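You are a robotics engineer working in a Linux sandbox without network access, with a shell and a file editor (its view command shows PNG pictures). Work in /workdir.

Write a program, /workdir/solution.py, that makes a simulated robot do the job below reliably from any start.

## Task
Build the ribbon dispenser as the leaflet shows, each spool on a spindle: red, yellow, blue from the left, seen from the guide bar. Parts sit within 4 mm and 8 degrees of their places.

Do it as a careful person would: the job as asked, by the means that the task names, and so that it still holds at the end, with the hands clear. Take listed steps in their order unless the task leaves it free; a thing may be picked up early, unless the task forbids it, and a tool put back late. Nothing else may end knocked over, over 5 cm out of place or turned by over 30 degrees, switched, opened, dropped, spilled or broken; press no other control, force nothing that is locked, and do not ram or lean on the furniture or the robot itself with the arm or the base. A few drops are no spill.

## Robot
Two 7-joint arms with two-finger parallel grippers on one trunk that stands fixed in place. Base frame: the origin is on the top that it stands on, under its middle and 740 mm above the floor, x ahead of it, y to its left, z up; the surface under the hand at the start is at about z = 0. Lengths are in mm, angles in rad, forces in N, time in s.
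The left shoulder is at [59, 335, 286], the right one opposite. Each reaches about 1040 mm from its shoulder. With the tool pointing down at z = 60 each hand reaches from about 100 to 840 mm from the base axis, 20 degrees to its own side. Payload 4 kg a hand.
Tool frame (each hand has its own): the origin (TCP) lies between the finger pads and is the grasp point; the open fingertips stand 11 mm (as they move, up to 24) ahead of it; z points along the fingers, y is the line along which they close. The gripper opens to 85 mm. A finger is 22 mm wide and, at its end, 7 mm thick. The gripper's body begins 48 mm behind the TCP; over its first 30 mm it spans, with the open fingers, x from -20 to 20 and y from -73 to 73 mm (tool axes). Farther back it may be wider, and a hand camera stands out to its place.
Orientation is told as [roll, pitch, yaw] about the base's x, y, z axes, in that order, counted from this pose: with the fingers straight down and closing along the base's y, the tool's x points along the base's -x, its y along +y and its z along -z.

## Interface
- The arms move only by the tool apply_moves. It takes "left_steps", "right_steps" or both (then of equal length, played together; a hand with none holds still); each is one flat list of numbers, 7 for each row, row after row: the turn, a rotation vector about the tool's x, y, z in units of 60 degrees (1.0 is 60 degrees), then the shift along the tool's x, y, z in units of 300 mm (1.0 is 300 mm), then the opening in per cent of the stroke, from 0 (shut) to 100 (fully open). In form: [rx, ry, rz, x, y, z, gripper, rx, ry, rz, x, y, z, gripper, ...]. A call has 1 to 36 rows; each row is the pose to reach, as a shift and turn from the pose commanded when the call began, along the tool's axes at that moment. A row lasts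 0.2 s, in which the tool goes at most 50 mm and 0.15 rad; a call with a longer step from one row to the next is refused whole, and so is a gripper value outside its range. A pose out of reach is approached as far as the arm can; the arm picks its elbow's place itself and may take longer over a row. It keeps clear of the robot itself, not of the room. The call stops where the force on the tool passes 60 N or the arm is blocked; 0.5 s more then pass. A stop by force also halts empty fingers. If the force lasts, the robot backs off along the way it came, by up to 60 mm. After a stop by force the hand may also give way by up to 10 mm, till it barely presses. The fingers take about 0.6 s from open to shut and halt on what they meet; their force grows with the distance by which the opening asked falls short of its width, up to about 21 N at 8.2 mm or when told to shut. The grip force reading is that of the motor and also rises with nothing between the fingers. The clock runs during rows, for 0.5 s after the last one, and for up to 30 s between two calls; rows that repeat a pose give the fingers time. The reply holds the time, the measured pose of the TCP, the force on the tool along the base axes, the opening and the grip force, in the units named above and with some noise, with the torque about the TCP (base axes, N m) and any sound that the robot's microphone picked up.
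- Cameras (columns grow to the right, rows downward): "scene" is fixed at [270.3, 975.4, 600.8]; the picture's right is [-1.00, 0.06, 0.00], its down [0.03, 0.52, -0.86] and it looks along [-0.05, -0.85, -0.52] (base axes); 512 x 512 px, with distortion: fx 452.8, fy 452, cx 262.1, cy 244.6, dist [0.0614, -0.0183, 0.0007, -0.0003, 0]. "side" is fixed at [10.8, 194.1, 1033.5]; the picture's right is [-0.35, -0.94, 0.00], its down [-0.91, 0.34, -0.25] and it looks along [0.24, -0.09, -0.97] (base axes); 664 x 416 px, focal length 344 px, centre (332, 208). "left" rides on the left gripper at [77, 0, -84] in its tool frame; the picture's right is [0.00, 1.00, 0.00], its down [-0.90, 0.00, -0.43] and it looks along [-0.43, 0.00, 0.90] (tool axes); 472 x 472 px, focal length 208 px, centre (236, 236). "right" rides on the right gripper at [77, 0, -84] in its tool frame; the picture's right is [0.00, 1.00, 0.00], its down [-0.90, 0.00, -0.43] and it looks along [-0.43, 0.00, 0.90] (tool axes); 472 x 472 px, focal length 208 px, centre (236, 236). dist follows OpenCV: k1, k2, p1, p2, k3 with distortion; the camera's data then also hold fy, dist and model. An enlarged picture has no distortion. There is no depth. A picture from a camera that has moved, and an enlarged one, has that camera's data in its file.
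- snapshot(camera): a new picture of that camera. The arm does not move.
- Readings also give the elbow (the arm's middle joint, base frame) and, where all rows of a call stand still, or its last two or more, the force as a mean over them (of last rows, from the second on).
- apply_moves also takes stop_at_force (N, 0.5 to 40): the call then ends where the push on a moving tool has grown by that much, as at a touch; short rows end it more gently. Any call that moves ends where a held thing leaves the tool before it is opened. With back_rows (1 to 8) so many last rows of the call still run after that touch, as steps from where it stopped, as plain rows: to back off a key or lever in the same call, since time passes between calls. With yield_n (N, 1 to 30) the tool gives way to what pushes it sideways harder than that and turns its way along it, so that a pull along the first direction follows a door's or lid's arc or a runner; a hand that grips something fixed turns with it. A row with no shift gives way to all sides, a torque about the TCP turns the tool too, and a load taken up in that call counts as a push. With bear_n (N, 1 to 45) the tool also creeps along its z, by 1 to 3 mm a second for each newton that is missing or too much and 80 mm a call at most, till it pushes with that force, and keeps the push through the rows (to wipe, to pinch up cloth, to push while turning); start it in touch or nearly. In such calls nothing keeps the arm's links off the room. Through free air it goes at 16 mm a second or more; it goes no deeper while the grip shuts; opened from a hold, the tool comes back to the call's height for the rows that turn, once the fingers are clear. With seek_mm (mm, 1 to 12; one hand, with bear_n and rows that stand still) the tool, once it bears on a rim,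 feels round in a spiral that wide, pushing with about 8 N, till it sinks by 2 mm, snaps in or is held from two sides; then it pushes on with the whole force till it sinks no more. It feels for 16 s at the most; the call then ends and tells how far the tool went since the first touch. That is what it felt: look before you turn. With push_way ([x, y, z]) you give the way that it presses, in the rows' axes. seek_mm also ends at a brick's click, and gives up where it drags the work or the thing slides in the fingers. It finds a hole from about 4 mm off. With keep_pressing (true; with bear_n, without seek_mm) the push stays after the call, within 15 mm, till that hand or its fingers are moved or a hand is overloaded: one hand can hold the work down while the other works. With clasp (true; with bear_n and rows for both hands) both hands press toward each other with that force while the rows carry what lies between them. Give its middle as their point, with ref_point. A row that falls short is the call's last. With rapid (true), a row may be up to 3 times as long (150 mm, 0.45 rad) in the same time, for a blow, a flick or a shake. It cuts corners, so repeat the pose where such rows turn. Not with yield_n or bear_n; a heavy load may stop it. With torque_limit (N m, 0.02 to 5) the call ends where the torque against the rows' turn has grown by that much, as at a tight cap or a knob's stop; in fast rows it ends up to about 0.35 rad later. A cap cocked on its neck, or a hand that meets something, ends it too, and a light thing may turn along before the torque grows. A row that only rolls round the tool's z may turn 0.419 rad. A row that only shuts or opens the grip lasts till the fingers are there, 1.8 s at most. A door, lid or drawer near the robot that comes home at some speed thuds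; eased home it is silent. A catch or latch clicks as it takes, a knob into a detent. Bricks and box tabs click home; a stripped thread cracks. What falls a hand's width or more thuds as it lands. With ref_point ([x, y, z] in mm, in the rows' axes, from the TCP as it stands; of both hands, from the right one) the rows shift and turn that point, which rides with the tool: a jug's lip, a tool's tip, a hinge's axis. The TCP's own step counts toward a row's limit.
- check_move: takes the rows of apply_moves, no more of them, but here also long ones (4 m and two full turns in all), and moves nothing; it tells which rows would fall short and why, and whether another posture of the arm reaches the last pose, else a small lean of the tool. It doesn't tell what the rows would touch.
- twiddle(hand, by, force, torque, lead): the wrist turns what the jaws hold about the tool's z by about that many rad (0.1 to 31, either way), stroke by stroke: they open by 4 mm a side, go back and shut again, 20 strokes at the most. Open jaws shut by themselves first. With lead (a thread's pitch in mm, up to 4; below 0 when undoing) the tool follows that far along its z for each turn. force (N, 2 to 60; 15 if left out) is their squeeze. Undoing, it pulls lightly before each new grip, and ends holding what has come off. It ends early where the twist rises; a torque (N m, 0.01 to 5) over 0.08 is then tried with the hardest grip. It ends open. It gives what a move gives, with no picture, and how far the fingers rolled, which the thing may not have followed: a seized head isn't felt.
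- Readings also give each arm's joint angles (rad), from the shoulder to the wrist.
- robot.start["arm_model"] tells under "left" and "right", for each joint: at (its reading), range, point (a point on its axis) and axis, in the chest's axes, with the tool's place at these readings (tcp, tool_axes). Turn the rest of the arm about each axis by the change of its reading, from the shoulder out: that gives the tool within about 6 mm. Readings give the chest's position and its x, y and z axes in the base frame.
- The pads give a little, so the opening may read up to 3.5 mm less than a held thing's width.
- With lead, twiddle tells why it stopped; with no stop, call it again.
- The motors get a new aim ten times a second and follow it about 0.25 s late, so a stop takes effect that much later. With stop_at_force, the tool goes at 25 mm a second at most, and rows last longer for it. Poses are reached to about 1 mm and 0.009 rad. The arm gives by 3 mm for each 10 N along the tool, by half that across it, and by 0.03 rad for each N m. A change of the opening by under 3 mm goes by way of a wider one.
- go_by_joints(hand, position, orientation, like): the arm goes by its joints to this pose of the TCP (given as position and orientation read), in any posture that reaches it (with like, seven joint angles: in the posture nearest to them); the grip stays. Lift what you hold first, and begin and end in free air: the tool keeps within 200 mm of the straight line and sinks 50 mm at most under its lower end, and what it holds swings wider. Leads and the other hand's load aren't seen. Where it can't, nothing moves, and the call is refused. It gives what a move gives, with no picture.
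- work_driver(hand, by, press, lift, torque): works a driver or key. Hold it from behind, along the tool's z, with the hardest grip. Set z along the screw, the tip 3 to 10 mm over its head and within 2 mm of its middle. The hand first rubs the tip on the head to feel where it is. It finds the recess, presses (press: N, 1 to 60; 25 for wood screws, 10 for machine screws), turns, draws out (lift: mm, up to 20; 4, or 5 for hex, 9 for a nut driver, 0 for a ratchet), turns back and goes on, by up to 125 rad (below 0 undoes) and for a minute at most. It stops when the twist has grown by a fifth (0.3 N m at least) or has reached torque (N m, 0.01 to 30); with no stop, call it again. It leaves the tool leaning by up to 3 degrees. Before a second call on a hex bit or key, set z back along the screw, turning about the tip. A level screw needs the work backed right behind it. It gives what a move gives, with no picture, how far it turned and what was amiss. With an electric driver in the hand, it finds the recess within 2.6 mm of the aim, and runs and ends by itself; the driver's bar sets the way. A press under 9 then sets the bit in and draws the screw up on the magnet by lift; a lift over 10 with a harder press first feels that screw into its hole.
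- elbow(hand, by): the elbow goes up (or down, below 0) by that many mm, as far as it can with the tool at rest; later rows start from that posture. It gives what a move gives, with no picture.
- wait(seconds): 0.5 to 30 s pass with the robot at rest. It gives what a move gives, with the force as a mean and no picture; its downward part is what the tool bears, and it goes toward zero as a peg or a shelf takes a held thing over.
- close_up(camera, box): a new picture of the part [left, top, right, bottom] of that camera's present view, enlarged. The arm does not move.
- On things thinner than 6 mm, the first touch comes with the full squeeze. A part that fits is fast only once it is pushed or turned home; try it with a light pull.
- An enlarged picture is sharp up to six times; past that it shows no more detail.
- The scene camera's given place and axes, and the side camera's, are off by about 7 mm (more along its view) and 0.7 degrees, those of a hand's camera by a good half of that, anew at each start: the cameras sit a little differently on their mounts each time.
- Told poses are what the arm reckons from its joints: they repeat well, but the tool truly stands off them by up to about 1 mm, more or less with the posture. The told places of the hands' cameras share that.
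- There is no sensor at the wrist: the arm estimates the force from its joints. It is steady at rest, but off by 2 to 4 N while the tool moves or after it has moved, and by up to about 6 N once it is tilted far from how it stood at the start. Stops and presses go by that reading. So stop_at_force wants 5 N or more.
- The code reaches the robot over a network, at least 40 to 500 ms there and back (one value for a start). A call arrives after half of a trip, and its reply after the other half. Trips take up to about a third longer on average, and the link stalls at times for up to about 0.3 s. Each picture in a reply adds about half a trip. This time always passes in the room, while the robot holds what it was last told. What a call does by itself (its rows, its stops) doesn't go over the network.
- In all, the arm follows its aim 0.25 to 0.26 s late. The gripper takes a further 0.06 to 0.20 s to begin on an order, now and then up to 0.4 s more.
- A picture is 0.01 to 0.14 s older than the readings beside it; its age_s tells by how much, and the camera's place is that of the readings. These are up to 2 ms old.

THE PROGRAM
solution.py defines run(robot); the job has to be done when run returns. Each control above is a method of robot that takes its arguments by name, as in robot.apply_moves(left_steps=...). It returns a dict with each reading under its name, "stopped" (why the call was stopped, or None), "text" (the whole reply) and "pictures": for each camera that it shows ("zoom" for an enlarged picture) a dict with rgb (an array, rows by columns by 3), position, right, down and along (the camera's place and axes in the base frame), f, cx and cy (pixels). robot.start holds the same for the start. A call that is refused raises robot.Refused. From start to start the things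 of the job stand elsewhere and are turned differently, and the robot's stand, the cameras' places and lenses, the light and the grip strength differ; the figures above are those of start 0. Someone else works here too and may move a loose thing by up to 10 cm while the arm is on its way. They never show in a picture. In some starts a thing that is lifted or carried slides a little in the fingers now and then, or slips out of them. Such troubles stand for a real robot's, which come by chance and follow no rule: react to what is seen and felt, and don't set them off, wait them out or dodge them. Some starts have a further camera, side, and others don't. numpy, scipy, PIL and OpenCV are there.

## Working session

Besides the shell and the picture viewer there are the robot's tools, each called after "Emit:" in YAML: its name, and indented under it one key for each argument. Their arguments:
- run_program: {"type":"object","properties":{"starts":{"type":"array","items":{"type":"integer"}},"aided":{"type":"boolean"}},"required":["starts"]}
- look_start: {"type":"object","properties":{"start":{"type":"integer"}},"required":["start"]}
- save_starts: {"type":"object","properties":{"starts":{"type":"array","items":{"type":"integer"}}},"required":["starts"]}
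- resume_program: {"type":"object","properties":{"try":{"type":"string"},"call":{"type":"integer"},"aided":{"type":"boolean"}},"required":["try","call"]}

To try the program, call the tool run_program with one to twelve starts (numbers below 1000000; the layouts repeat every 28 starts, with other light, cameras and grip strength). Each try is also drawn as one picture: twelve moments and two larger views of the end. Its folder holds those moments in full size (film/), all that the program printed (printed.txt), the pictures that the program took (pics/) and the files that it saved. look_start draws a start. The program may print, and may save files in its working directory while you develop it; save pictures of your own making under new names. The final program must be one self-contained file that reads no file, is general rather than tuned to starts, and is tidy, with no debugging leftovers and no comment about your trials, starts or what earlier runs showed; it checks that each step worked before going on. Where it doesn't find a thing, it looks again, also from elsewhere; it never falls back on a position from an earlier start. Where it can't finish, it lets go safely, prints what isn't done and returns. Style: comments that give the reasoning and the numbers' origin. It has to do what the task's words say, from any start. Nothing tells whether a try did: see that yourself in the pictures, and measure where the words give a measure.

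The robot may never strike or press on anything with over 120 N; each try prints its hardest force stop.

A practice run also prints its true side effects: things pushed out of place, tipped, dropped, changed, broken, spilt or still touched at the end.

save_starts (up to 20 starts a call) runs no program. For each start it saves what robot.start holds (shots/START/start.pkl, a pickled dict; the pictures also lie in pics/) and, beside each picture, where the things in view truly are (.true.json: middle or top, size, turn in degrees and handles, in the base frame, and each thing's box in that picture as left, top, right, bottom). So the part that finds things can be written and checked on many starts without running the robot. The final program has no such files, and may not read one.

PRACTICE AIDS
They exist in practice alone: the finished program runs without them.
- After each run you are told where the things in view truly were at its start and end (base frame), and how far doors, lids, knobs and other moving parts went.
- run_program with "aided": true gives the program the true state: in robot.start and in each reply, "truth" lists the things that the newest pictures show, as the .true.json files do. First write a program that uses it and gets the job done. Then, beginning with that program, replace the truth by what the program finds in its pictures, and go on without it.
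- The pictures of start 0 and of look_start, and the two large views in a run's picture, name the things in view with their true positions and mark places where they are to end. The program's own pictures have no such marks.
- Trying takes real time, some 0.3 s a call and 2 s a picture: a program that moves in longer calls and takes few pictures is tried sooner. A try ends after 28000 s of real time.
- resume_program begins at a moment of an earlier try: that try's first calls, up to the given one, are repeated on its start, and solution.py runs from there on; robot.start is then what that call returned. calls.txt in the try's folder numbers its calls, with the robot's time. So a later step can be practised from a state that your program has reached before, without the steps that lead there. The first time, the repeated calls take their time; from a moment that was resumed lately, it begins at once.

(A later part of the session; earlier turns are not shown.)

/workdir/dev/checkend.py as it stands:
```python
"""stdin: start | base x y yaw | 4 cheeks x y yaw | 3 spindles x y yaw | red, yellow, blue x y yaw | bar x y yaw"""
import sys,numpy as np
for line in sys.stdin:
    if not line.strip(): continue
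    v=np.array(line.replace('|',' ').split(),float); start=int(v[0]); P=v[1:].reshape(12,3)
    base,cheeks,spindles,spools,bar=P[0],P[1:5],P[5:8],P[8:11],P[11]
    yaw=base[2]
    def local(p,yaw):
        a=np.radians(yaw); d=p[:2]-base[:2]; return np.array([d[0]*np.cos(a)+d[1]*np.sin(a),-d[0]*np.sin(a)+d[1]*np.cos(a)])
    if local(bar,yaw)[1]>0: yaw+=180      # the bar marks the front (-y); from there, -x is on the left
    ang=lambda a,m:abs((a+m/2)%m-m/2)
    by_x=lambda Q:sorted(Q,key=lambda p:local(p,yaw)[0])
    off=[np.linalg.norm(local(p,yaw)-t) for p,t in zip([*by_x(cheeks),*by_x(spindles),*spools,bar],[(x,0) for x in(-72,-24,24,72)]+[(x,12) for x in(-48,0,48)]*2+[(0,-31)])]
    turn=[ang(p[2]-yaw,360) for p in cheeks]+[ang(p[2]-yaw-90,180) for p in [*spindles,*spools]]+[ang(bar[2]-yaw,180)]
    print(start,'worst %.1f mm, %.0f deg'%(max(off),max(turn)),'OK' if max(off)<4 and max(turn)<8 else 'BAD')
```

```bash
cd /workdir && sed -n 900,1420p solution.py
```

```text
HAND_BALLS = np.vstack([[(84, 0, -95, 22), (58, 0, -108, 12), (-43, 0, -90, 22), (-43, 0, -106, 22)],
                        balls_along((66, -30, -150), (66, 30, -150), 23),
                        balls_along((0, 0, -120), (0, 0, -270), 41)])
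# The fingers at any opening, as the other hand has to reckon with them.
FINGER_BALLS = np.vstack([balls_along((0, -50, -60), (0, 50, -60), 34),
                          balls_along((0, -40, -5), (0, 40, -5), 34)])


def about(axis, angles):
    """Rotation matrices about one axis, or one axis for each angle."""
    return Rotation.from_rotvec(np.asarray(angles)[:, None] * axis).as_matrix()


def zyz_angles(rotations):
    """Angles about z, y, z; of the two solutions, the one with the smaller first angle."""
    first = np.arctan2(rotations[:, 1, 2], rotations[:, 0, 2])
    second = np.arccos(np.clip(rotations[:, 2, 2], -1, 1))
    third = np.arctan2(rotations[:, 2, 1], -rotations[:, 2, 0])
    flip = np.abs(first) > np.pi / 2
    return wrapped(first + flip * np.pi), np.where(flip, -second, second), wrapped(third + flip * np.pi)


def wrapped(angle):
    return (angle + np.pi) % (2 * np.pi) - np.pi


class Arm:
    """With all joints at zero the arm stands upright, its joints about z, y, z, y, z, y, z."""

    def __init__(self, model, chest):
        undo, self.points, self.axes = chest, [], []
        for axis, point, angle in zip(model["axis"], model["point"], model["at"]):
            axis, point = unit(np.array(axis, float)), np.array(point, float)
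            self.points.append(apply(undo, point))
            self.axes.append(undo[:3, :3] @ axis)
            undo = undo @ shift(*point) @ turn(*(-angle * axis)) @ shift(*-point)
        tool_axes = Rotation.from_matrix(np.array(model["tool_axes"]).T).as_matrix()
        self.home = undo @ frame(tool_axes, model["tcp"])
        self.low, self.high = np.array(model["range"]).T
        self.signs = np.sign([axis[2 - k % 2] for k, axis in enumerate(self.axes)])
        x, y = self.points[0][:2]
        self.shoulder, elbow, wrist = (np.array([x, y, self.points[k][2]]) for k in (1, 3, 5))
        self.upper, self.fore = elbow[2] - self.shoulder[2], wrist[2] - elbow[2]
        self.hand = self.home[2, 3] - wrist[2]
        side = np.array([0, 20.0, 0])
        # (link, balls) from the column out; the radii are the links' as the cameras show them.
        groups = [(1, balls_along((x, y, 30), self.shoulder - 60 * UP, 47)),
                  (1, balls_along(self.shoulder - side, self.shoulder + side, 50)),
                  (3, balls_along(self.shoulder + 70 * UP, elbow - 70 * UP, 50)),
                  (4, balls_along(elbow - side, elbow + side, 51)),
                  (5, balls_along(elbow + 70 * UP, wrist - 55 * UP, 44)),
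                  (6, balls_along(wrist - 0.7 * side, wrist + 0.7 * side, 41)),
                  (7, np.c_[apply(self.home, HAND_BALLS[:, :3]), HAND_BALLS[:, 3]])]
        self.link_of = np.concatenate([np.full(len(balls), link) for link, balls in groups])
        balls = np.vstack([balls for _, balls in groups])
        self.centres, self.radii = balls[:, :3], balls[:, 3]
        self.column = np.vstack([groups[0][1], np.r_[self.shoulder, 70]])      # at any heading

    def links(self, postures):
        """For each posture, how the fixed foot and the seven links have moved from zero."""
        moved = [np.tile(np.eye(4), (len(postures), 1, 1))]
        for axis, point, angles in zip(self.axes, self.points, np.transpose(postures)):
            joint = moved[0].copy()
            joint[:, :3, :3] = about(axis, angles)
            joint[:, :3, 3] = point - joint[:, :3, :3] @ point
            moved.append(moved[-1] @ joint)
        return np.stack(moved, 1)

    def tools(self, postures):
        return self.links(postures)[:, 7] @ self.home

    def balls(self, postures):
        moved = self.links(postures)[:, self.link_of]
        return np.einsum("pbij,bj->pbi", moved[..., :3, :3], self.centres) + moved[..., :3, 3]

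    def within(self, posture):
        return bool(np.all((posture > self.low + 0.02) & (posture < self.high - 0.02)))

    def solve(self, poses, swivels):
        """Postures for the poses, and their least room to a joint's end (below 0: out of reach).

        The closed form takes the joint axes to meet. They miss by some mm, so the wrist's aim is
        corrected by what the first answer falls short.
        """
        y_axis = np.array([0.0, 1.0, 0.0])
        aim = poses[:, :3, 3] - self.hand * poses[:, :3, 2] - self.shoulder
        for _ in range(2):
            span = np.linalg.norm(aim, axis=1)
            cosine = (span ** 2 - self.upper ** 2 - self.fore ** 2) / (2 * self.upper * self.fore)
            bend = np.arccos(np.clip(cosine, -1, 1))
            lift = np.arccos(aim[:, 2] / span) - np.arctan2(self.fore * np.sin(bend),
                                                            self.upper + self.fore * np.cos(bend))
            azimuth = np.arctan2(aim[:, 1], aim[:, 0])
            facing = about(UP, azimuth)
            upper = about(unit(aim), swivels) @ facing @ about(y_axis, lift)
            first, second, third = zyz_angles(facing.transpose(0, 2, 1) @ upper)
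            rest = (upper @ about(y_axis, bend)).transpose(0, 2, 1) @ poses[:, :3, :3] @ self.home[:3, :3].T
            postures = np.c_[wrapped(azimuth + first), second, third, bend,
                             np.transpose(zyz_angles(rest))] * self.signs
            aim = aim + poses[:, :3, 3] - self.tools(postures)[:, :3, 3]
        room = np.minimum(postures - self.low, self.high - postures)
        room[:, 3] = np.minimum(room[:, 3] * 3, bend - 0.3)     # a nearly straight arm tracks badly
        room[:, 6] -= 0.25      # near its end the robot spares this joint by swinging the elbow
        return postures, room.min(1)


# ----------------------------------------------------------------------------------------------
# One hand: its moves, its grip and its camera.
# ----------------------------------------------------------------------------------------------

ROW_SHIFT, ROW_TURN, MOST_ROWS = 45.0, 0.14, 36      # a little under what a row may take
SHARPEST_BOX = 472 / 6                                # an enlargement is sharp up to six times


class Trouble(Exception):
    """A step did not go as planned; the job looks round again and goes on from what it sees."""


class Hopeless(Exception):
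    """The job cannot be finished."""


class Hand:
    def __init__(self, robot, side):
        self.robot, self.side, self.other = robot, side, None
        start = robot.start
        chest = frame(np.transpose(start["chest axes"]), start["chest position"])
        self.arm = Arm(start["arm_model"][side], chest)
        self.read(start)
        self.aim, self.opening = self.pose, min(STROKE, self.width)
        self.mount = inverse(self.pose) @ View(start["pictures"][side]).told
        self.load, self.grasp = None, None      # what it holds, as a Thing in the tool frame, and how
        self.setbacks = 0       # how often this load has failed to get to its place
        self.park = self.posture
        self.failures = collections.Counter()       # how often each grasp has come to grief
        self.refused = []       # the two postures of each leg that go_by_joints would not go
        self.way_out = []       # poses that lead from between the things to free air, last first

    def read(self, reply):
        side = self.side
        rotation = Rotation.from_euler("xyz", reply[side + "_orientation"]).as_matrix()
        self.pose = frame(rotation, reply[side + "_position"]) @ TOOL_DOWN
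        self.posture = np.array(reply[side + "_joint angles"], float)
        self.width = float(reply[side + "_width"])

    def dropped(self):
        return self.load is not None and self.width < self.grasp.width / 2

    def take_reply(self, reply, aim):
        """Returns why the move did not end well, or None."""
        self.read(reply)
        why = reply["stopped"]
        if not why and "out of reach" in reply["text"] and apart(self.pose, aim)[0] > 3:
            why = "out of reach"
        self.aim = self.pose if why else aim
        return f"the {self.load.name} has left the fingers" if self.dropped() else why

    def rows_to(self, poses, opening):
        """The flat list that apply_moves takes: steps from the present aim, along the tool's axes."""
        back, rows = inverse(self.aim), []
        for pose in poses:
            step = back @ pose
            rows += [*rotation_vector(step) / (60 * DEG), *step[:3, 3] / 300, 100 * opening / STROKE]
        return [float(number) for number in rows]

    def follow(self, poses, opening=None, **options):
        """Play one row for each pose. Returns why it was stopped, or None."""
        self.opening = self.opening if opening is None else float(np.clip(opening, 0, STROKE))
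        for first in range(0, len(poses), MOST_ROWS):
            part = poses[first:first + MOST_ROWS]
            steps = {self.side + "_steps": self.rows_to(part, self.opening)}
            try:
                reply = self.robot.apply_moves(**steps, **options)
            except self.robot.Refused as refusal:
                return f"refused: {refusal}"
            if why := self.take_reply(reply, part[-1]):
                return why
        return None

    def move(self, goal, step=ROW_SHIFT, opening=None, rest=0, **options):
        """Go straight to the goal, and rest there for so many rows."""
        twist = twist_between(self.aim, goal)
        count = int(max(np.linalg.norm(twist[:3]) / step, np.linalg.norm(twist[3:]) / ROW_TURN)) + 1
        poses = [nudged(self.aim, twist * (k + 1) / count) for k in range(count)]
        return self.follow(poses + [goal] * rest, opening, **options)

    def bear(self, poses, force, **options):
        """Follow the poses while pressing straight down with this force, at whatever height that takes."""
        why = self.follow(poses, bear_n=force, push_way=(-self.aim[2, :3]).tolist(), **options)
        self.aim = self.pose
        return why

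    def grip(self, opening):
        return self.follow([self.aim] * 2, opening)

    def swing(self, posture):
        """Go by the joints: rows that turn far let the elbow wander. Returns why it failed, or None."""
        pose = self.arm.tools(posture[None])[0]
        angles = Rotation.from_matrix((pose @ TOOL_DOWN)[:3, :3]).as_euler("xyz")
        try:
            reply = self.robot.go_by_joints(hand=self.side, position=pose[:3, 3].tolist(),
                                            orientation=angles.tolist(), like=posture.tolist())
        except self.robot.Refused as refusal:
            self.refused.append(np.r_[self.posture, posture])
            return f"refused: {refusal}"
        return self.take_reply(reply, pose)

    def balls(self, posture=None):
        posture = self.posture if posture is None else posture
        fingers = apply(self.arm.tools(posture[None])[0], FINGER_BALLS[:, :3])
        return np.vstack([np.c_[self.arm.balls(posture[None])[0], self.arm.radii],
                          np.c_[fingers, FINGER_BALLS[:, 3]]])

    def hanging_posture(self, radius, height, azimuth=0.0, wrist=0.0):
        """The posture with the tool straight down, this far from the column."""
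        x, y = self.arm.shoulder[:2] + radius * np.array([np.cos(azimuth), np.sin(azimuth)])
        pose = shift(x, y, height) @ turn(z=azimuth + np.pi) @ TOOL_DOWN
        return np.r_[self.arm.solve(pose[None], np.zeros(1))[0][0, :6], wrist]

    def parked(self):
        return np.abs(self.posture - self.park)[:6].max() < 0.25

    def held(self):
        """The load where it is now: a list of one Thing, or of none."""
        if self.load is None:
            return []
        return [Thing(self.load.name, self.load.shape, self.pose @ self.load.pose)]

    def bore_slope(self, postures):
        """The most that a held spool with a spindle in it slopes in these postures."""
        if self.load is None or not self.load.riders:
            return 0.0
        return np.abs((self.arm.tools(postures) @ self.load.pose)[:, 2, 0]).max()

    def give_up_load(self):
        """Hand the load back, with its pose in the base frame again."""
        part, self.load = self.load, None
        part.move_to(self.pose @ part.pose)
        return part

    def view_of(self, picture, blockers=()):
        fingers = Thing("fingers", hand_shape(round(min(self.width, STROKE))), self.pose)
        balls = np.vstack([self.balls()[np.flatnonzero(self.arm.link_of < 7)], self.other.balls()])
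        view = View(picture, self.pose @ self.mount, [fingers, *blockers], balls)
        view.hand, view.tool = self, self.pose
        return view

    def look(self, points=None, at_load=False):
        """A picture: the whole view, or enlarged to what shows these points."""
        blockers = [] if at_load else self.held()
        if points is None:
            return self.view_of(self.robot.snapshot(camera=self.side)["pictures"][self.side], blockers)
        whole = View(self.robot.start["pictures"][self.side], self.pose @ self.mount)
        pixels = np.clip(whole.project(np.array(points)), 0, whole.size)
        low, high = pixels.min(0), pixels.max(0)
        half = np.clip((high - low).max() + 12, SHARPEST_BOX, whole.size.min()) / 2
        middle = np.clip((low + high) / 2, half, whole.size - half)
        box = [round(float(value)) for value in (*(middle - half), *(middle + half))]
        return self.view_of(self.robot.close_up(camera=self.side, box=box)["pictures"]["zoom"], blockers)

    def calibrate(self, views, thing, reach):
        """Find how the camera truly sits on the hand, from its pictures of one thing on the table.

        With the right mount, pictures from all sides agree on where the thing is; now they may
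        differ by `reach` mm. The thing's pose is corrected too. If too few pictures show it well,
        nothing changes.
        """
        sightings = []
        for view in views:
            view.camera = view.tool @ self.mount
            fit = fit_edges(thing.shape, thing.pose, [view], (reach, reach, reach, 0.04, 0.04, 0.08),
                            search=slide_twists(reach, reach / 230))
            fit = fit_edges(thing.shape, fit.pose, [view], (8, 8, 8, 0.04, 0.04, 0.04))
            if fit.support > 0.78:
                wander = np.diag([0.2, 0.2, 0.2, 0.001, 0.001, 0.001]) ** 2     # of the arm's own reading
                weights = np.linalg.cholesky(np.linalg.inv(fit.variance + wander)).T
                sightings.append((view.tool, inverse(view.camera) @ fit.pose, weights))
        if len(sightings) < 3:
            return

        def unpack(numbers):
            return (self.mount @ nudged(np.eye(4), numbers[:6]),
                    on_table(*numbers[6:]))

        def misfit(numbers):
            mount, pose = unpack(numbers)
            return np.concatenate([numbers[:6] / (5, 5, 7, 0.008, 0.008, 0.008)] + [    # the stated play
                weights @ twist_between(pose, tool @ mount @ seen) for tool, seen, weights in sightings])

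        guess = np.r_[np.zeros(6), thing.pose[:2, 3], heading(thing.pose)]
        solved = least_squares(misfit, guess, loss="soft_l1", x_scale="jac")
        self.mount, thing.pose = unpack(solved.x)


# ----------------------------------------------------------------------------------------------
# What stands where, and ways for the arms between it. The robot keeps clear of itself but not
# of the room, so every move is checked here first.
# ----------------------------------------------------------------------------------------------

ARM_MARGIN = 6.0        # on top of the balls, which are a little larger than the links
TRAVEL_MARGIN = 16.0    # round the fingers and their load, between the places of work
AMPLE = 20.0            # more room than this is no better
CLUTTER_HEIGHT = 110.0  # of the tallest loose things, the gift boxes; all travel goes over it
NEAREST, FARTHEST = 255.0, 690.0    # how far from its column a hand can hang straight down
MIDDLE = np.array([330.0, 0.0, 0.0])        # where both hands work well

TAKE, PUT, THREAD = "take", "put", "thread"     # what a hand comes to a part for

Way = collections.namedtuple("Way", "cost at empty loaded empty_posture loaded_posture")


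def ball_gaps(points, balls):
    return (cdist(points, balls[:, :3]) - balls[:, 3]).min(1, initial=np.inf)


def outline(width=STROKE / 2, load=None):
    """Sparse points on the fingers and on what they hold (a Thing in the tool frame)."""
    points = sparse_hand_points(round(width))
    return points if load is None else np.vstack([points, apply(load.pose, load.shape.sparse_filling)])


class Scene:
    def __init__(self):
        self.things = []
        self.clutter = LEAFLET.corners[:, 2].max()      # the height of what may stand about unseen
        self.fence = UNFENCED

    def fence_in(self, views, hands):
        """Where the table shows no wall stands, so the arms stay within the outline of what showed."""
        points = [hand.arm.shoulder[:2] + (x, y) for hand in hands for x in (-130, 130) for y in (-100, 100)]
        points += [corner[:2] for thing in self.things for corner in thing.bounds()]
        for view in views:
            table = (hue_names(view) == "table") & ~view.blocked
            table &= view.rgb[..., 1] > 0.7 * np.median(view.rgb[..., 1][table])   # dark grey is bluish too
            rows, columns = np.nonzero(cv2.erode(table.astype(np.uint8), np.ones((7, 7), np.uint8))[::4, ::4])
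            rays = np.c_[(4 * np.c_[columns, rows] - view.centre) / view.f, np.ones(len(rows))]
            rays = rays @ view.camera[:3, :3].T
            rays = rays[rays[:, 2] < -0.3]      # flatter rays tell the distance too badly
            points += list(view.eye[:2] - rays[:, :2] * view.eye[2] / rays[:, 2:])
        self.fence = ConvexHull(points).equations

    def away(self, point):
        """The direction off the mast or the wall that is near the point, or None."""
        if np.hypot(*point[:2]) < 170:
            return unit(point * (1, 1, 0) + (40, 0, 0))
        beyond = self.fence @ np.r_[point[:2], 1]
        return -self.fence[beyond.argmax()] * (1, 1, 0) if beyond.max() > -110 else None

    def gaps(self, centres, radii, fixed, spared, floor):
        """Room round each ball or point, up to AMPLE. `fixed` are the balls of the other arm."""
        low, high = centres.min(0), centres.max(0)
        reach = radii.max() + AMPLE

        def near(middles, sizes):
            return np.linalg.norm(np.clip(middles, low, high) - middles, axis=-1) < sizes + reach

        gaps = np.minimum(centres[:, 2] - floor, reach)
        beyond = box_corners(low, high)[:, :2] @ self.fence[:, :2].T + self.fence[:, 2]
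        for a, b, c in self.fence[beyond.max(0) > -reach]:
            gaps = np.minimum(gaps, -(a * centres[:, 0] + b * centres[:, 1] + c))
        # From the robot's own parts, the fingers too keep the arm's margin.
        extra = np.maximum(ARM_MARGIN - radii, 0)
        for thing in [MAST, *self.things]:
            if thing not in spared and near(thing.middle, thing.shape.radius):
                gaps = np.minimum(gaps, thing.distance(centres, reach) - extra * (thing is MAST))
        return np.minimum(gaps, ball_gaps(centres, fixed[near(fixed[:, :3], fixed[:, 3])]) - extra) - radii

    def arm_room(self, hand, postures, other=None, floor=0.0):
        """The least room beyond the margin; `other` is the other arm's posture, if not its present one."""
        arm = hand.arm
        balls, radii, moving = arm.balls(postures), arm.radii + ARM_MARGIN, arm.link_of > 1
        least = self.gaps(balls[:, moving].reshape(-1, 3), np.tile(radii[moving], len(postures)),
                          hand.other.balls(other), (), floor).min()
        far_end, near_end = arm.link_of > 5, arm.link_of < 4
        own = np.linalg.norm(balls[:, far_end, None] - balls[:, None, near_end], axis=3)
        return min(least, AMPLE, (own - radii[far_end, None] - arm.radii[near_end]).min())

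    def hand_room(self, hand, tools, points, margin, spared=(), other=None, floor=0.0):
        """The same for points that ride with the tool; they also keep clear of the hand's own column."""
        centres = (points @ tools[:, :3, :3].transpose(0, 2, 1) + tools[:, None, :3, 3]).reshape(-1, 3)
        fixed = np.vstack([hand.other.balls(other), hand.arm.column])
        return self.gaps(centres, np.full(1, margin), fixed, spared, floor).min()

    def room(self, hand, postures, points, margin, other=None, floor=0.0):
        return min(self.arm_room(hand, postures, other, floor),
                   self.hand_room(hand, hand.arm.tools(postures), points, margin, (), other, floor))

    def way(self, hand, part, grasp, how, at, empty, loaded):
        """How the hand can come to the part with its tool at the pose `at` and leave it, or None.

        empty and loaded are the corners of the two paths, as shifts from `at` out to free air.
        The cost grows as the room to obstacles and to the joints' ends gets scarce. The other
        arm is taken to be parked.
        """
        corners = np.array([*empty[::-1], np.zeros(3), *loaded])
        legs = [np.linspace(a, b, int(np.linalg.norm(b - a) / 15) + 2) for a, b in zip(corners, corners[1:])]
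        poses = np.tile(at, (sum(map(len, legs)), 1, 1))
        poses[:, :3, 3] += np.vstack(legs)
        turning_point = sum(map(len, legs[:len(empty)]))
        parked = hand.other.park
        for swivel in SWIVELS:
            postures, spare = hand.arm.solve(poses, np.full(len(poses), swivel))
            if spare.min() < 0.04 or np.abs(np.diff(postures, axis=0)).max() > 0.4:
                continue
            wide = self.arm_room(hand, postures, parked)
            if wide >= 0:
                break
        else:
            return None
        room = functools.partial(self.hand_room, hand, other=parked)
        load, width = Thing(part.name, part.shape, inverse(grasp.tool)), grasp.empty_width(how)
        body, own = apply(load.pose, load.shape.sparse_filling), part.family()
        # A part may be lifted off whatever it touches, but be put only on what is made to bear it.
        seats = [thing for thing in self.things if thing.distance(apply(at, body), 4).min() < 4 and (
            how == TAKE or thing.shape.core in CARRIERS or (how == THREAD and thing.shape in ROUND))]
        body_room = functools.partial(room, points=body, margin=3, spared=seats + own, floor=-7)
        # Where it already lies close to something, it may use up the margin to get out.
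        least = min(0.0, body_room(at[None]) - 3.5) if how == TAKE else 0.0
        if (room(poses[:1], outline(width), TRAVEL_MARGIN) < 0
                or room(poses[-1:], outline(load=load), TRAVEL_MARGIN, own) < 0
                or body_room(poses[turning_point:]) < least
                or room(poses[:turning_point + 2], hand_points(round(width)), 0.5, [part], floor=-1) < 0
                or room(poses[turning_point:], hand_points(round(grasp.width)), 0.5, own, floor=-1) < 0):
            return None
        cost = abs(swivel) + 1 - wide / AMPLE + max(0.0, 1 - spare.min() / 0.25)
        return Way(cost, at, empty, loaded, postures[0], postures[-1])

    def stepping_stones(self, hand, ends):
        """Postures to go by: the ends raised or drawn in and out, those between, rings round the column."""
        arm, poses = hand.arm, []
        tools = arm.tools(ends)
        for tool in tools:
            outward = unit((tool[:3, 3] - arm.shoulder) * (1, 1, 0))
            poses += [shift(*(out * outward + up * UP)) @ tool
                      for out in (0, 70, -70) for up in (0, 70, 160) if out or up]
        stones, slack = arm.solve(np.array(poses), np.zeros(len(poses)))
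        between = np.linspace(*ends, 7)[1:-1]
        stones = [*stones[slack > 0], *between, *between - 0.3 * arm.signs * np.eye(7)[1]]      # also lifted
        for radius, height in ((290, 260), (400, 260), (300, 420), (230, 520)):
            ring = hand.hanging_posture(radius, height)
            for azimuth, wrist in itertools.product(np.arange(-150, 151, 30) * DEG, ends[:, 6]):
                stones.append(np.r_[azimuth * arm.signs[0], ring[1:6], wrist])
        if hand.load is None or not hand.load.riders:
            return stones
        # A loose spindle creeps out of a bore that slopes by 12 degrees, so the spool is kept level.
        tools = arm.tools(np.array(stones))
        bores = (tools @ hand.load.pose)[:, :3, 0]
        tools[:, :3, :3] = about(unit(np.cross(UP, bores)), np.arcsin(bores[:, 2])) @ tools[:, :3, :3]
        level, slack = arm.solve(tools, np.zeros(len(tools)))
        return stones + list(level[slack > 0])

    def route(self, hand, goal, tilt=4 * DEG):
        """Postures that lead to the goal, with a clear straight line in joint space between them.

        On the way a spool may tilt by so much more than at the ends.
        """
        points = outline(hand.width, hand.load)
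        ends = np.array([hand.posture, goal])
        room = functools.partial(self.room, hand, points=points, margin=TRAVEL_MARGIN,
                                 floor=self.clutter + ARM_MARGIN - TRAVEL_MARGIN)
        # An end that is already closer than the margin may stay that close, but no closer.
        least, steepest = min(0.0, room(ends) - 2), hand.bore_slope(ends) + tilt

        def clear(a, b):
            if any(np.abs(np.r_[a, b] - leg).max() < 0.1 for leg in hand.refused):
                return False
            sweep = np.abs(b - a) @ (700, 700, 500, 600, 300, 330, 130)     # mm for each rad, at most
            postures = np.linspace(a, b, int(sweep / 30) + 3)
            tools = hand.arm.tools(postures)
            track = tools[:, :3, 3]
            # What go_by_joints accepts, with some room: 200 mm off the line, 50 mm under its end.
            if np.linalg.norm(track - np.linspace(track[0], track[-1], len(track)), axis=1).max() > 150:
                return False
            if track[:, 2].min() < min(track[0, 2], track[-1, 2]) - 35:
                return False
            return hand.bore_slope(postures) <= steepest and room(postures) >= least

        if clear(*ends):
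            return [goal]
        stones = [stone for stone in self.stepping_stones(hand, ends)
                  if hand.bore_slope(stone[None]) < steepest and room(stone[None]) > 0]
        nodes = np.array([*ends, *stones])
        lengths, checked = cdist(nodes, nodes) + 0.5, set()
        for _ in range(300):        # the shortest way, with its legs checked only when it uses them
            total, before = dijkstra(lengths, indices=1, return_predecessors=True)
            if np.isinf(total[0]):
                break
            path = [0]
            while path[-1] != 1:
                path.append(before[path[-1]])
            for a, b in zip(path, path[1:]):
                if (a, b) not in checked and not clear(nodes[a], nodes[b]):
                    lengths[a, b] = lengths[b, a] = 0       # no leg
                    break
                checked.add((a, b))
            else:
                return list(nodes[path[1:]])
        if hand.load is not None and hand.load.riders and tilt < 10 * DEG:
            return self.route(hand, goal, 2 * tilt)
        raise Trouble(f"no clear way for the {hand.side} hand")


# ----------------------------------------------------------------------------------------------
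# Grasps, and choosing the hand and the grasp for a step.
# ----------------------------------------------------------------------------------------------

CARRY_HEIGHT = CLUTTER_HEIGHT + 15      # of a load's underside
LEANS = np.array([0, 6, -6, 12, -12, 20, -20, 28, -28, 36, -36, 45, -45, 54, -54]) * DEG
ROLLS = np.r_[LEANS, np.arange(75, 286, 30) * DEG]
RIGHTING_LEANS = np.array([45, -45, 36, -36, 54, -54, 0]) * DEG
STEEPEST = 60 * DEG     # beyond this slant the wrist comes too near the table
FLIPS = (0.0, np.pi)
END_HOLD = 6.5          # how much of a spindle is between the pads

Plan = collections.namedtuple("Plan", "cost hand part grasp pick")


def same_poses(shape, pose):
    """All poses in which the part looks as it does in this one."""
    if shape in ROUND:
        return [levelled(pose) @ turn(x=roll) @ turn(z=flip) for roll in ROLLS for flip in FLIPS]
```

```bash
cd /workdir && python3 dev/checkend.py <<'E'
1414|138 155 153|202 122 153 160 144 153 74 188 153 117 166 153|90 166 64 134 144 63 175 123 63|175 123 -117 133 144 63 90 167 -116|152 183 -27
1420|104 146 89|104 122 -91 105 170 -91 106 218 -91 103 74 -91|117 194 180 117 146 179 116 98 178|117 195 180 117 146 179 116 98 179|73 147 -91
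1421|205 171 89|203 99 89 205 147 89 207 243 89 206 195 89|194 219 179 193 172 179 192 123 179|192 124 179 193 172 179 195 219 179|236 170 89
1422|414 57 16|483 77 16 344 38 16 391 51 16 437 64 16|456 82 -74 364 55 -74 410 69 106|365 56 106 411 69 106 456 82 -74|422 28 -164
1423|305 221 47|354 274 -133 321 239 -133 289 203 -132 256 168 -133|346 248 137 313 213 -42 281 178 137|346 248 137 313 213 -43 281 178 -43|282 242 47
1424|219 96 89|219 120 89 220 169 89 218 25 89 218 73 89|206 49 -1 207 97 179 208 144 179|206 49 -1 207 98 179 208 145 179|249 97 -91
1425|187 64 2|211 65 -178 115 61 -178 163 63 -178 259 67 -178|140 50 93 187 52 -88 236 55 92|236 55 -88 187 52 -88 139 50 93|186 95 2
1426|260 236 143|202 279 -37 279 221 -37 240 250 -37 317 192 -37|305 216 53 267 245 -127 228 274 -127|228 274 -127 268 245 -127 305 216 53|241 211 143
1427|408 151 141|464 106 141 352 195 141 426 135 142 389 165 141|437 111 51 399 141 51 363 171 51|437 111 51 400 140 51 363 171 51|427 175 141
E
```

```text
1414 worst 1.5 mm, 1 deg OK
1420 worst 1.2 mm, 1 deg OK
1421 worst 1.2 mm, 0 deg OK
1422 worst 1.2 mm, 0 deg OK
1423 worst 0.8 mm, 1 deg OK
1424 worst 1.8 mm, 0 deg OK
1425 worst 1.5 mm, 1 deg OK
1426 worst 1.0 mm, 0 deg OK
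1427 worst 1.7 mm, 1 deg OK
```

```bash
cd /workdir && sed -n 1420,2030p solution.py | cut -c1-130 | head -330
```

```text
        return [levelled(pose) @ turn(x=roll) @ turn(z=flip) for roll in ROLLS for flip in FLIPS]
    return [pose @ turn(x=roll) @ turn(z=flip) for roll in FLIPS for flip in FLIPS][:4 if shape is BAR else 1]


def slant_of(tool):
    return np.arccos(np.clip(-tool[2, 2], -1, 1))


class Grasp:
    """The tool's pose in the part's frame, the width held, the openings to come with and to let go."""

    def __init__(self, shape, cost, tool, width, opening, release, plain=True):
        self.shape, self.cost, self.tool = shape, cost, tool
        self.width, self.opening, self.release = width, opening, release
        self.plain = plain      # fit for building with; the others only fetch and right a fallen part

    def empty_width(self, how):
        return self.opening if how == TAKE else self.release

    def as_held(self, load):
        return Grasp(self.shape, 0.0, inverse(load.pose), self.width, self.opening, self.release, self.plain)

    def level(self):
        """The first of the STANCES in which a part that is held so can be left; None if in none."""
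        fingers = hand_shape(round(self.width)).corners
        for level, stance in enumerate(STANCES[self.shape]):
            for same in same_poses(self.shape, stance):
                tool = same @ self.tool
                if slant_of(tool) < STEEPEST and (self.plain or apply(tool, fingers)[:, 2].min() > -1):
                    return level
        return None


def pinch(point, behind_tips, width, yaw, lean=0.0):
    """The tool that closes to this width on a point, that far behind the fingertips.

    At yaw 0 it closes along y. It leans about its closing line.
    """
    return shift(*point) @ turn(z=yaw) @ TOOL_DOWN @ turn(y=lean) @ shift(z=behind_tips - tip_ahead(width))


def low_grasp(shape, level, cost, x, y, width, yaw, lean=0.0):
    """For a part in this stance: the pads' lowest corners close on (x, y), 1 mm over the table."""
    tool = pinch((x, y, 1), 0, width, yaw, lean) @ shift(PAD_HALF_WIDTH * np.sign(lean))
    return Grasp(shape, cost, inverse(STANCES[shape][level]) @ tool, width,
                 min(width + 12, STROKE), width + 8, plain=False)


def cheek_grasps():
    # Across the thickness, 29 mm deep, so that the knuckles clear the next cheek. Best is over
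    # the centre of mass; the back and the slope serve where something stands close.
    for cost, point in ((0.0, (0, 4, 58)), (0.8, (0, 29, 54)), (1.2, (0, -12, 48))):
        for lean, flip in itertools.product(LEANS, FLIPS):
            yield Grasp(CHEEK, cost, pinch(point, 13, 14, np.pi / 2 + flip, lean), 14, 28, 23)
    # Fallen onto an edge, or upside down.
    for lean, flip in itertools.product(np.array([90, -90, 135, -135]) * DEG, FLIPS):
        yield Grasp(CHEEK, 1.0, pinch((0, 4, 33), -15, 14, np.pi / 2 + flip, lean), 14, 28, 23, plain=False)
    # Lying flat it is too wide (84) for the jaws, but not too high. The back and the slope make
    # a wedge, good only for lifting it out of a corner.
    for (level, top), flip in itertools.product(((3, -1), (4, 1)), FLIPS):
        for lean in RIGHTING_LEANS:
            yield low_grasp(CHEEK, level, 0.0, 0, 6, 74, np.pi / 2 + flip, lean)
        yield low_grasp(CHEEK, level, 2.0, 21 * top, 10.7, 62.5, flip)


def spindle_grasps():
    # By the last 6.5 mm of an end, which overhangs the rest by 8.5 mm. A deep hold survives a
    # slide; on the bare table the fingertips can reach only 4.5 mm under the axis. For threading
    # the spindle has to point to the camera's side, or the fingers would hide the spool.
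    point = (21.5 - END_HOLD + PAD_HALF_WIDTH, 0, 0)
    for cost, depth, flip in ((0.0, 16, 0), (0.5, 10, 0), (1.0, 4.5, 0), (1.0, 4.5, np.pi)):
        yield Grasp(SPINDLE, cost, pinch(point, depth, 12, flip), 12, 24, 19, plain=not flip)
    for lean in RIGHTING_LEANS:
        yield low_grasp(SPINDLE, 0, 0.0, 8 * np.sign(lean), 0, 12, 0, lean)
    for y in (0, 7, -7):        # from end to end, where it has rolled against something
        yield low_grasp(SPINDLE, 0, abs(y) / 10, 0, y, 43, np.pi / 2)


def spool_grasps(shape):
    # Across the ribbon, from rim to rim. Where the hand has to come from far to the side, only
    # a shallow hold keeps the lower finger off the rails.
    for (cost, depth), lean in itertools.product(((0.0, 18), (0.6, 8)), LEANS[[0, 3, 4, 5, 6]]):
        yield Grasp(shape, cost + 5 * abs(lean), pinch((0, 0, 0), depth, 56, 0, lean), 56, 65, 62)
    for lean in RIGHTING_LEANS:
        yield low_grasp(shape, 1, 0.0, 0, 0, 56, 0, lean)
    # Across the flanges, over the spindle.
    yield Grasp(shape, 0.5, pinch((0, 0, 19), 10, 30, np.pi / 2), 30, 40, 37, plain=False)


def bar_grasps():
    # At its middle. Between bar and spool a finger fits only if it holds no more than the top 11 mm.
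    for (cost, depth), lean in itertools.product(((0.0, 15), (0.3, 11), (1.5, 6)), LEANS[:7]):
        yield Grasp(BAR, cost + 4 * abs(lean), pinch((0, 0, 12.9 - depth), 3, 7.6, 0, lean), 7.6, 24, 11)
    # No hold that a lying bar offers can roll it upright at the table, so it is stood on its end
    # in between. The hand leans toward the nearer end, which keeps its camera off the bar.
    for (level, width), lean in itertools.product(((0, 7.6), (2, 19.8)), RIGHTING_LEANS):
        for x in (0, 30, 55) if lean else (0, 30, -30, 55, -55):
            yield low_grasp(BAR, level, abs(x) / 40, x * (np.sign(lean) or 1), 0, width, 0, lean)


# Not a hold: the jaws shut on both ends of a spool's spindle, and so put it in the middle.
CENTRING = Grasp(SPINDLE, 0.0, pinch((0, 0, 0), 12, 43, np.pi / 2), 43, STROKE, STROKE)
GRASPS = {CHEEK: list(cheek_grasps()), SPINDLE: list(spindle_grasps()), BAR: list(bar_grasps()),
          **{shape: list(spool_grasps(shape)) for shape in SPOOLS.values()}}


def way_to(scene, hand, part, pose, grasp, how):
    """The way to the part when it is at this pose: empty along the fingers, loaded straight up.

    A spindle goes into its spool lengthwise. Next to the mast or a wall the way up may slant away
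    from it, or a part may first be drawn out, as from under the mast's bracket.
    """
    at, shape = pose @ grasp.tool, part.shape
    width = grasp.empty_width(how)
    lowest = min(apply(pose, shape.corners)[:, 2].min(), apply(at, hand_shape(width).corners)[:, 2].min())
    if lowest < -3:
        return None
    if how == THREAD:
        empty = loaded = [37 * np.sign(grasp.tool[0, 3]) * pose[:3, 0]]
    else:
        depth = tip_ahead(width) - apply(inverse(grasp.tool), shape.corners)[:, 2].min()
        empty = [-at[:3, 2] * min(depth + 10, 60)]
        loaded = [(50 if how == PUT and shape in SPOOLS.values() else 20) * UP]
    top, paths = (CARRY_HEIGHT - lowest) * UP, []
    if (away := scene.away(apply(pose, shape.middle))) is not None:
        paths += [(empty, loaded, top + 50 * away)]
        paths += [(empty, [30 * away + 3 * UP], top + 50 * away)] * (how == TAKE)
    for empty, loaded, top in [(empty, loaded, top), *paths]:
        way = scene.way(hand, part, grasp, how, at,
                        *([*path, path[-1] * (1, 1, 0) + top] for path in (empty, loaded)))
        if way is not None:
            return way
    return None


def best_way(scene, hand, part, pose, grasp, how):
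    """The cheapest way over all poses that are the same to the part; upright tools are cheap."""
    best = None
    for same in sorted(same_poses(part.shape, pose), key=lambda same: slant_of(same @ grasp.tool)):
        cost = 2 * slant_of(same @ grasp.tool)
        if cost > 2 * STEEPEST or (best is not None and cost >= best.cost):
            break
        if how == THREAD:       # the fingers end up behind the spindle, pushing
            same = same @ shift(END_HOLD * np.sign(grasp.tool[0, 3]))
        way = way_to(scene, hand, part, same, grasp, how)
        if way is not None and (best is None or cost + way.cost < best.cost):
            best = way._replace(cost=cost + way.cost)
    return best


def choices(hands, part, pose, plain=True):
    """(own cost, least cost of a way, hand, grasp) for the part at this pose, cheapest first."""
    found, alike = [], np.array(same_poses(part.shape, pose))
    for hand, grasp in itertools.product(hands, GRASPS[part.shape]):
        if grasp.plain or not plain:
            cost = grasp.cost + 0.3 * hand.parked() + hand.failures[grasp]
            cost += 0 if grasp.plain else 3 + 4 * grasp.level
            found.append((cost, 2 * min(map(slant_of, alike @ grasp.tool)), hand, grasp))
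    return sorted(found, key=lambda choice: choice[0] + 2 * choice[1])


def holds(scene, hands, part, pose, how):
    """Yield a Plan for each hand and grasp that serves for the part at this pose, the plain ones first."""
    for cost, _, hand, grasp in choices(hands, part, pose, how != TAKE):
        way = best_way(scene, hand, part, pose, grasp, how)
        if way is not None:
            yield Plan(cost + way.cost, hand, part, grasp, way)


def best_plans(scene, hands, part, targets, how):
    """For each target pose the cheapest way to take the part and bring it there, or None."""
    best = [None] * len(targets)
    for cost, least, hand, grasp in choices(hands, part, part.pose):
        hopeful = [k for k, plan in enumerate(best) if plan is None or plan.cost > cost + 2 * least]
        pick = best_way(scene, hand, part, part.pose, grasp, TAKE) if hopeful else None
        for k in hopeful if pick else []:
            place = best_way(scene, hand, part, targets[k], grasp, how)
            if place is not None and (best[k] is None or cost + pick.cost + place.cost < best[k].cost):
                best[k] = Plan(cost + pick.cost + place.cost, hand, part, grasp, pick)
    return best


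def shoving_tools(part, along):
    """Poses of the shut hand just behind the part or, to drag it, just on top of it.

    Those at its middle come first, and of them the upright ones.
    """
    corners = apply(part.pose, part.shape.corners)
    ends = corners[np.argsort(corners @ np.cross(UP, along))[[0, -1]]]
    aims = [part.middle] + [part.middle + share * (end - part.middle)
                            for share in (0.5, 0.85) for end in ends]
    facing, backs = np.arctan2(along[1], along[0]), np.arange(0, 150, 2)
    tilts = [(0, 0), *((slant * DEG * x, slant * DEG * y) for slant in (25, 50)
                       for x, y in ((1, 0), (-1, 0), (0, 1), (0, -1)))]
    for aim, (coming, gap), tilt, yaw in itertools.product(
            aims, ((along, 8), (-UP, 3)), tilts, np.arange(4) * np.pi / 2):
        tool = turn(z=facing) @ turn(*tilt) @ turn(z=yaw) @ TOOL_DOWN @ shift(z=-tip_ahead(0))
        points = apply(tool, hand_shape(0).corners)
        lift = max(aim[2] - 10, corners[:, 2].min() + 2) - points[:, 2].min()
        track = (aim[0], aim[1], lift) - backs[:, None] * coming
        points = np.vstack([points, apply(tool, sparse_hand_points(0))])
        touching = np.flatnonzero(part.distance(points + track[:, None], gap + 1).min(1) < gap)
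        if len(touching):
            yield shift(*track[touching[-1]]) @ tool, coming is not along


def shove_plan(scene, hands, part, attempt):
    """A plan to push the part toward open ground within easy reach, and whether by dragging; or None."""
    body, own = apply(part.pose, part.shape.sparse_filling), part.family()
    lying, columns = body - body[:, 2].min() * UP, np.vstack([hand.arm.column for hand in hands])
    obstacles = [thing for thing in [MAST, *scene.things] if thing not in own]

    def gaps(points):
        return np.array([thing.distance(points, 1).min() for thing in obstacles])

    def worth(push):
        room = scene.gaps(lying + push, np.full(1, 40.0), columns, own, -np.inf).min()
        return room - 0.3 * np.linalg.norm(part.middle + push - MIDDLE) - 0.1 * np.linalg.norm(push)

    pushes = [apply(turn(z=angle), (length, 0, 0)) for angle in np.arange(16) * np.pi / 8 + attempt
              for length in (40, 70, 110)]
    least = worth(0 * UP) - 20 * attempt        # in the end, any change of its pose is a gain
    pushes = [push for push in pushes if worth(push) > least and np.all(
        gaps(body + np.linspace(0 * push, push, 20)[:, None]) > np.minimum(gaps(body), 0) - 2)]
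    hands = sorted(hands, key=Hand.parked)
    for push in sorted(pushes, key=worth, reverse=True)[:20]:
        for (at, dragging), hand in itertools.product(shoving_tools(part, unit(push)), hands):
            grasp = Grasp(part.shape, 0.0, inverse(part.pose) @ at, 0, 0, 0)
            back, top = push + 6 * (UP if dragging else -unit(push)), CARRY_HEIGHT * UP
            if way := scene.way(hand, part, grasp, TAKE, at, [top], [push, back, back + top]):
                return Plan(way.cost, hand, part, grasp, way), dragging
    return None


# ----------------------------------------------------------------------------------------------
# Getting about, and knowing where things are.
# ----------------------------------------------------------------------------------------------

WRIST_TURNS = (-2.1, 0.0, 2.1)      # three views all round, clear of the last joint's ends
LOOKOUTS = [np.array([x, y, 0.0]) for x in (150, 480) for y in (-480, -160, 160, 480)]
ON_TABLE = (4, 4, 0.3, 0.002, 0.002, 0.06)      # doubts about a thing that stands on the table
ANYHOW = (5, 5, 3, 0.1, 0.1, 0.15)              # and about one that leans on something
# Shade and glints hide up to a fifth of a right fit's edges; a wrong fit meets up to half by chance.
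GOOD_SUPPORT = 0.65

# What the table holds to begin with: name, shape, how many, and the height of its origin.
STOCK = [*((f"{colour} spool", shape, 1, SPOOL_SEAT_Z) for colour, shape in SPOOLS.items()),
         ("spool rest", SPOOL_REST, 1, 0), ("spindle rest", SPINDLE_REST, 1, 0),
         ("bar", BAR, 1, 10), ("cheek", CHEEK, 4, 0)]
REST_SEATS = {SPOOL_REST: [shift(0, y, SPOOL_SEAT_Z) for y in SPOOL_SEATS],
              SPINDLE_REST: [shift(0, y, SPINDLE_SEAT_Z) for y in SPINDLE_SEATS]}


def convinces(shape, fit, least_count):
    """A spindle mirrors the table, which fades its outline, so less support has to do for it."""
    return fit.count >= least_count and fit.support > (0.5 if shape is SPINDLE else GOOD_SUPPORT)


def carries(carrier, part):
    """Whether the part is a spindle in this spool, or lies on this base or rest."""
    x, y, z = apply(inverse(carrier.pose), part.middle)
    if carrier.shape in SPOOLS.values():
        return part.shape is SPINDLE and abs(x) < 25 and np.hypot(y, z) < 4
    half = carrier.shape.corners.max(0)
    return carrier.shape.core in CARRIERS and part.shape in STANCES and abs(x) < half[0] and abs(y) < half[1]


class Workplace:
    def __init__(self, robot):
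        self.hands = left, right = Hand(robot, "left"), Hand(robot, "right")
        left.other, right.other = right, left
        self.scene, self.views, self.base = Scene(), [], None
        self.first_views = []       # from the survey: they tell where the table is bare
        self.missing = []           # things that have to be looked for, with their last poses

    def named(self, name):
        return [thing for thing in self.scene.things if thing.name == name]

    def others(self, *things):
        return [other for other in self.scene.things if other not in things]

    def holder(self):
        return next((hand for hand in self.hands if hand.load is not None), None)

    def put_in(self, thing):
        self.scene.things += thing.family()

    def take_out(self, thing):
        self.scene.things = self.others(*thing.family())
        for other in self.scene.things + [hand.load for hand in self.hands if hand.load is not None]:
            other.riders = [rider for rider in other.riders if rider is not thing]

    def sort_riders(self):
        """A spindle rides with its spool rather than with what the spool lies on."""
        free = list(self.scene.things)
        for carrier in sorted(self.scene.things, key=lambda thing: thing.shape.radius):
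            carrier.riders = [part for part in free if carries(carrier, part)]
            free = [part for part in free if part not in carrier.riders]

    def lose(self, thing):
        """Strike the thing off the scene. Returns the Trouble to raise."""
        self.take_out(thing)
        self.missing.append(thing)
        return Trouble(f"the {thing.name} is not where it should be")

    # ---- moving ----

    def step(self, hand, goal, what, **options):
        if why := hand.move(goal, **options):
            raise Trouble(f"{what}: {why}")

    def swing(self, hand, posture):
        if why := hand.swing(posture):
            raise Trouble(f"the {hand.side} arm on its way: {why}")

    def withdraw(self, hand):
        while hand.way_out:
            self.step(hand, hand.way_out[-1], "drawing back", step=20)
            hand.way_out.pop()

    def travel(self, hand, posture):
        for leg in self.scene.route(hand, posture):
            self.swing(hand, leg)

    def go(self, hand, posture):
        """Only one hand works at a time; the other waits high beside its column."""
        other = hand.other
        if not other.parked():
            self.travel(other, np.r_[other.park[:6], other.posture[6].clip(-2.1, 2.1)])
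```

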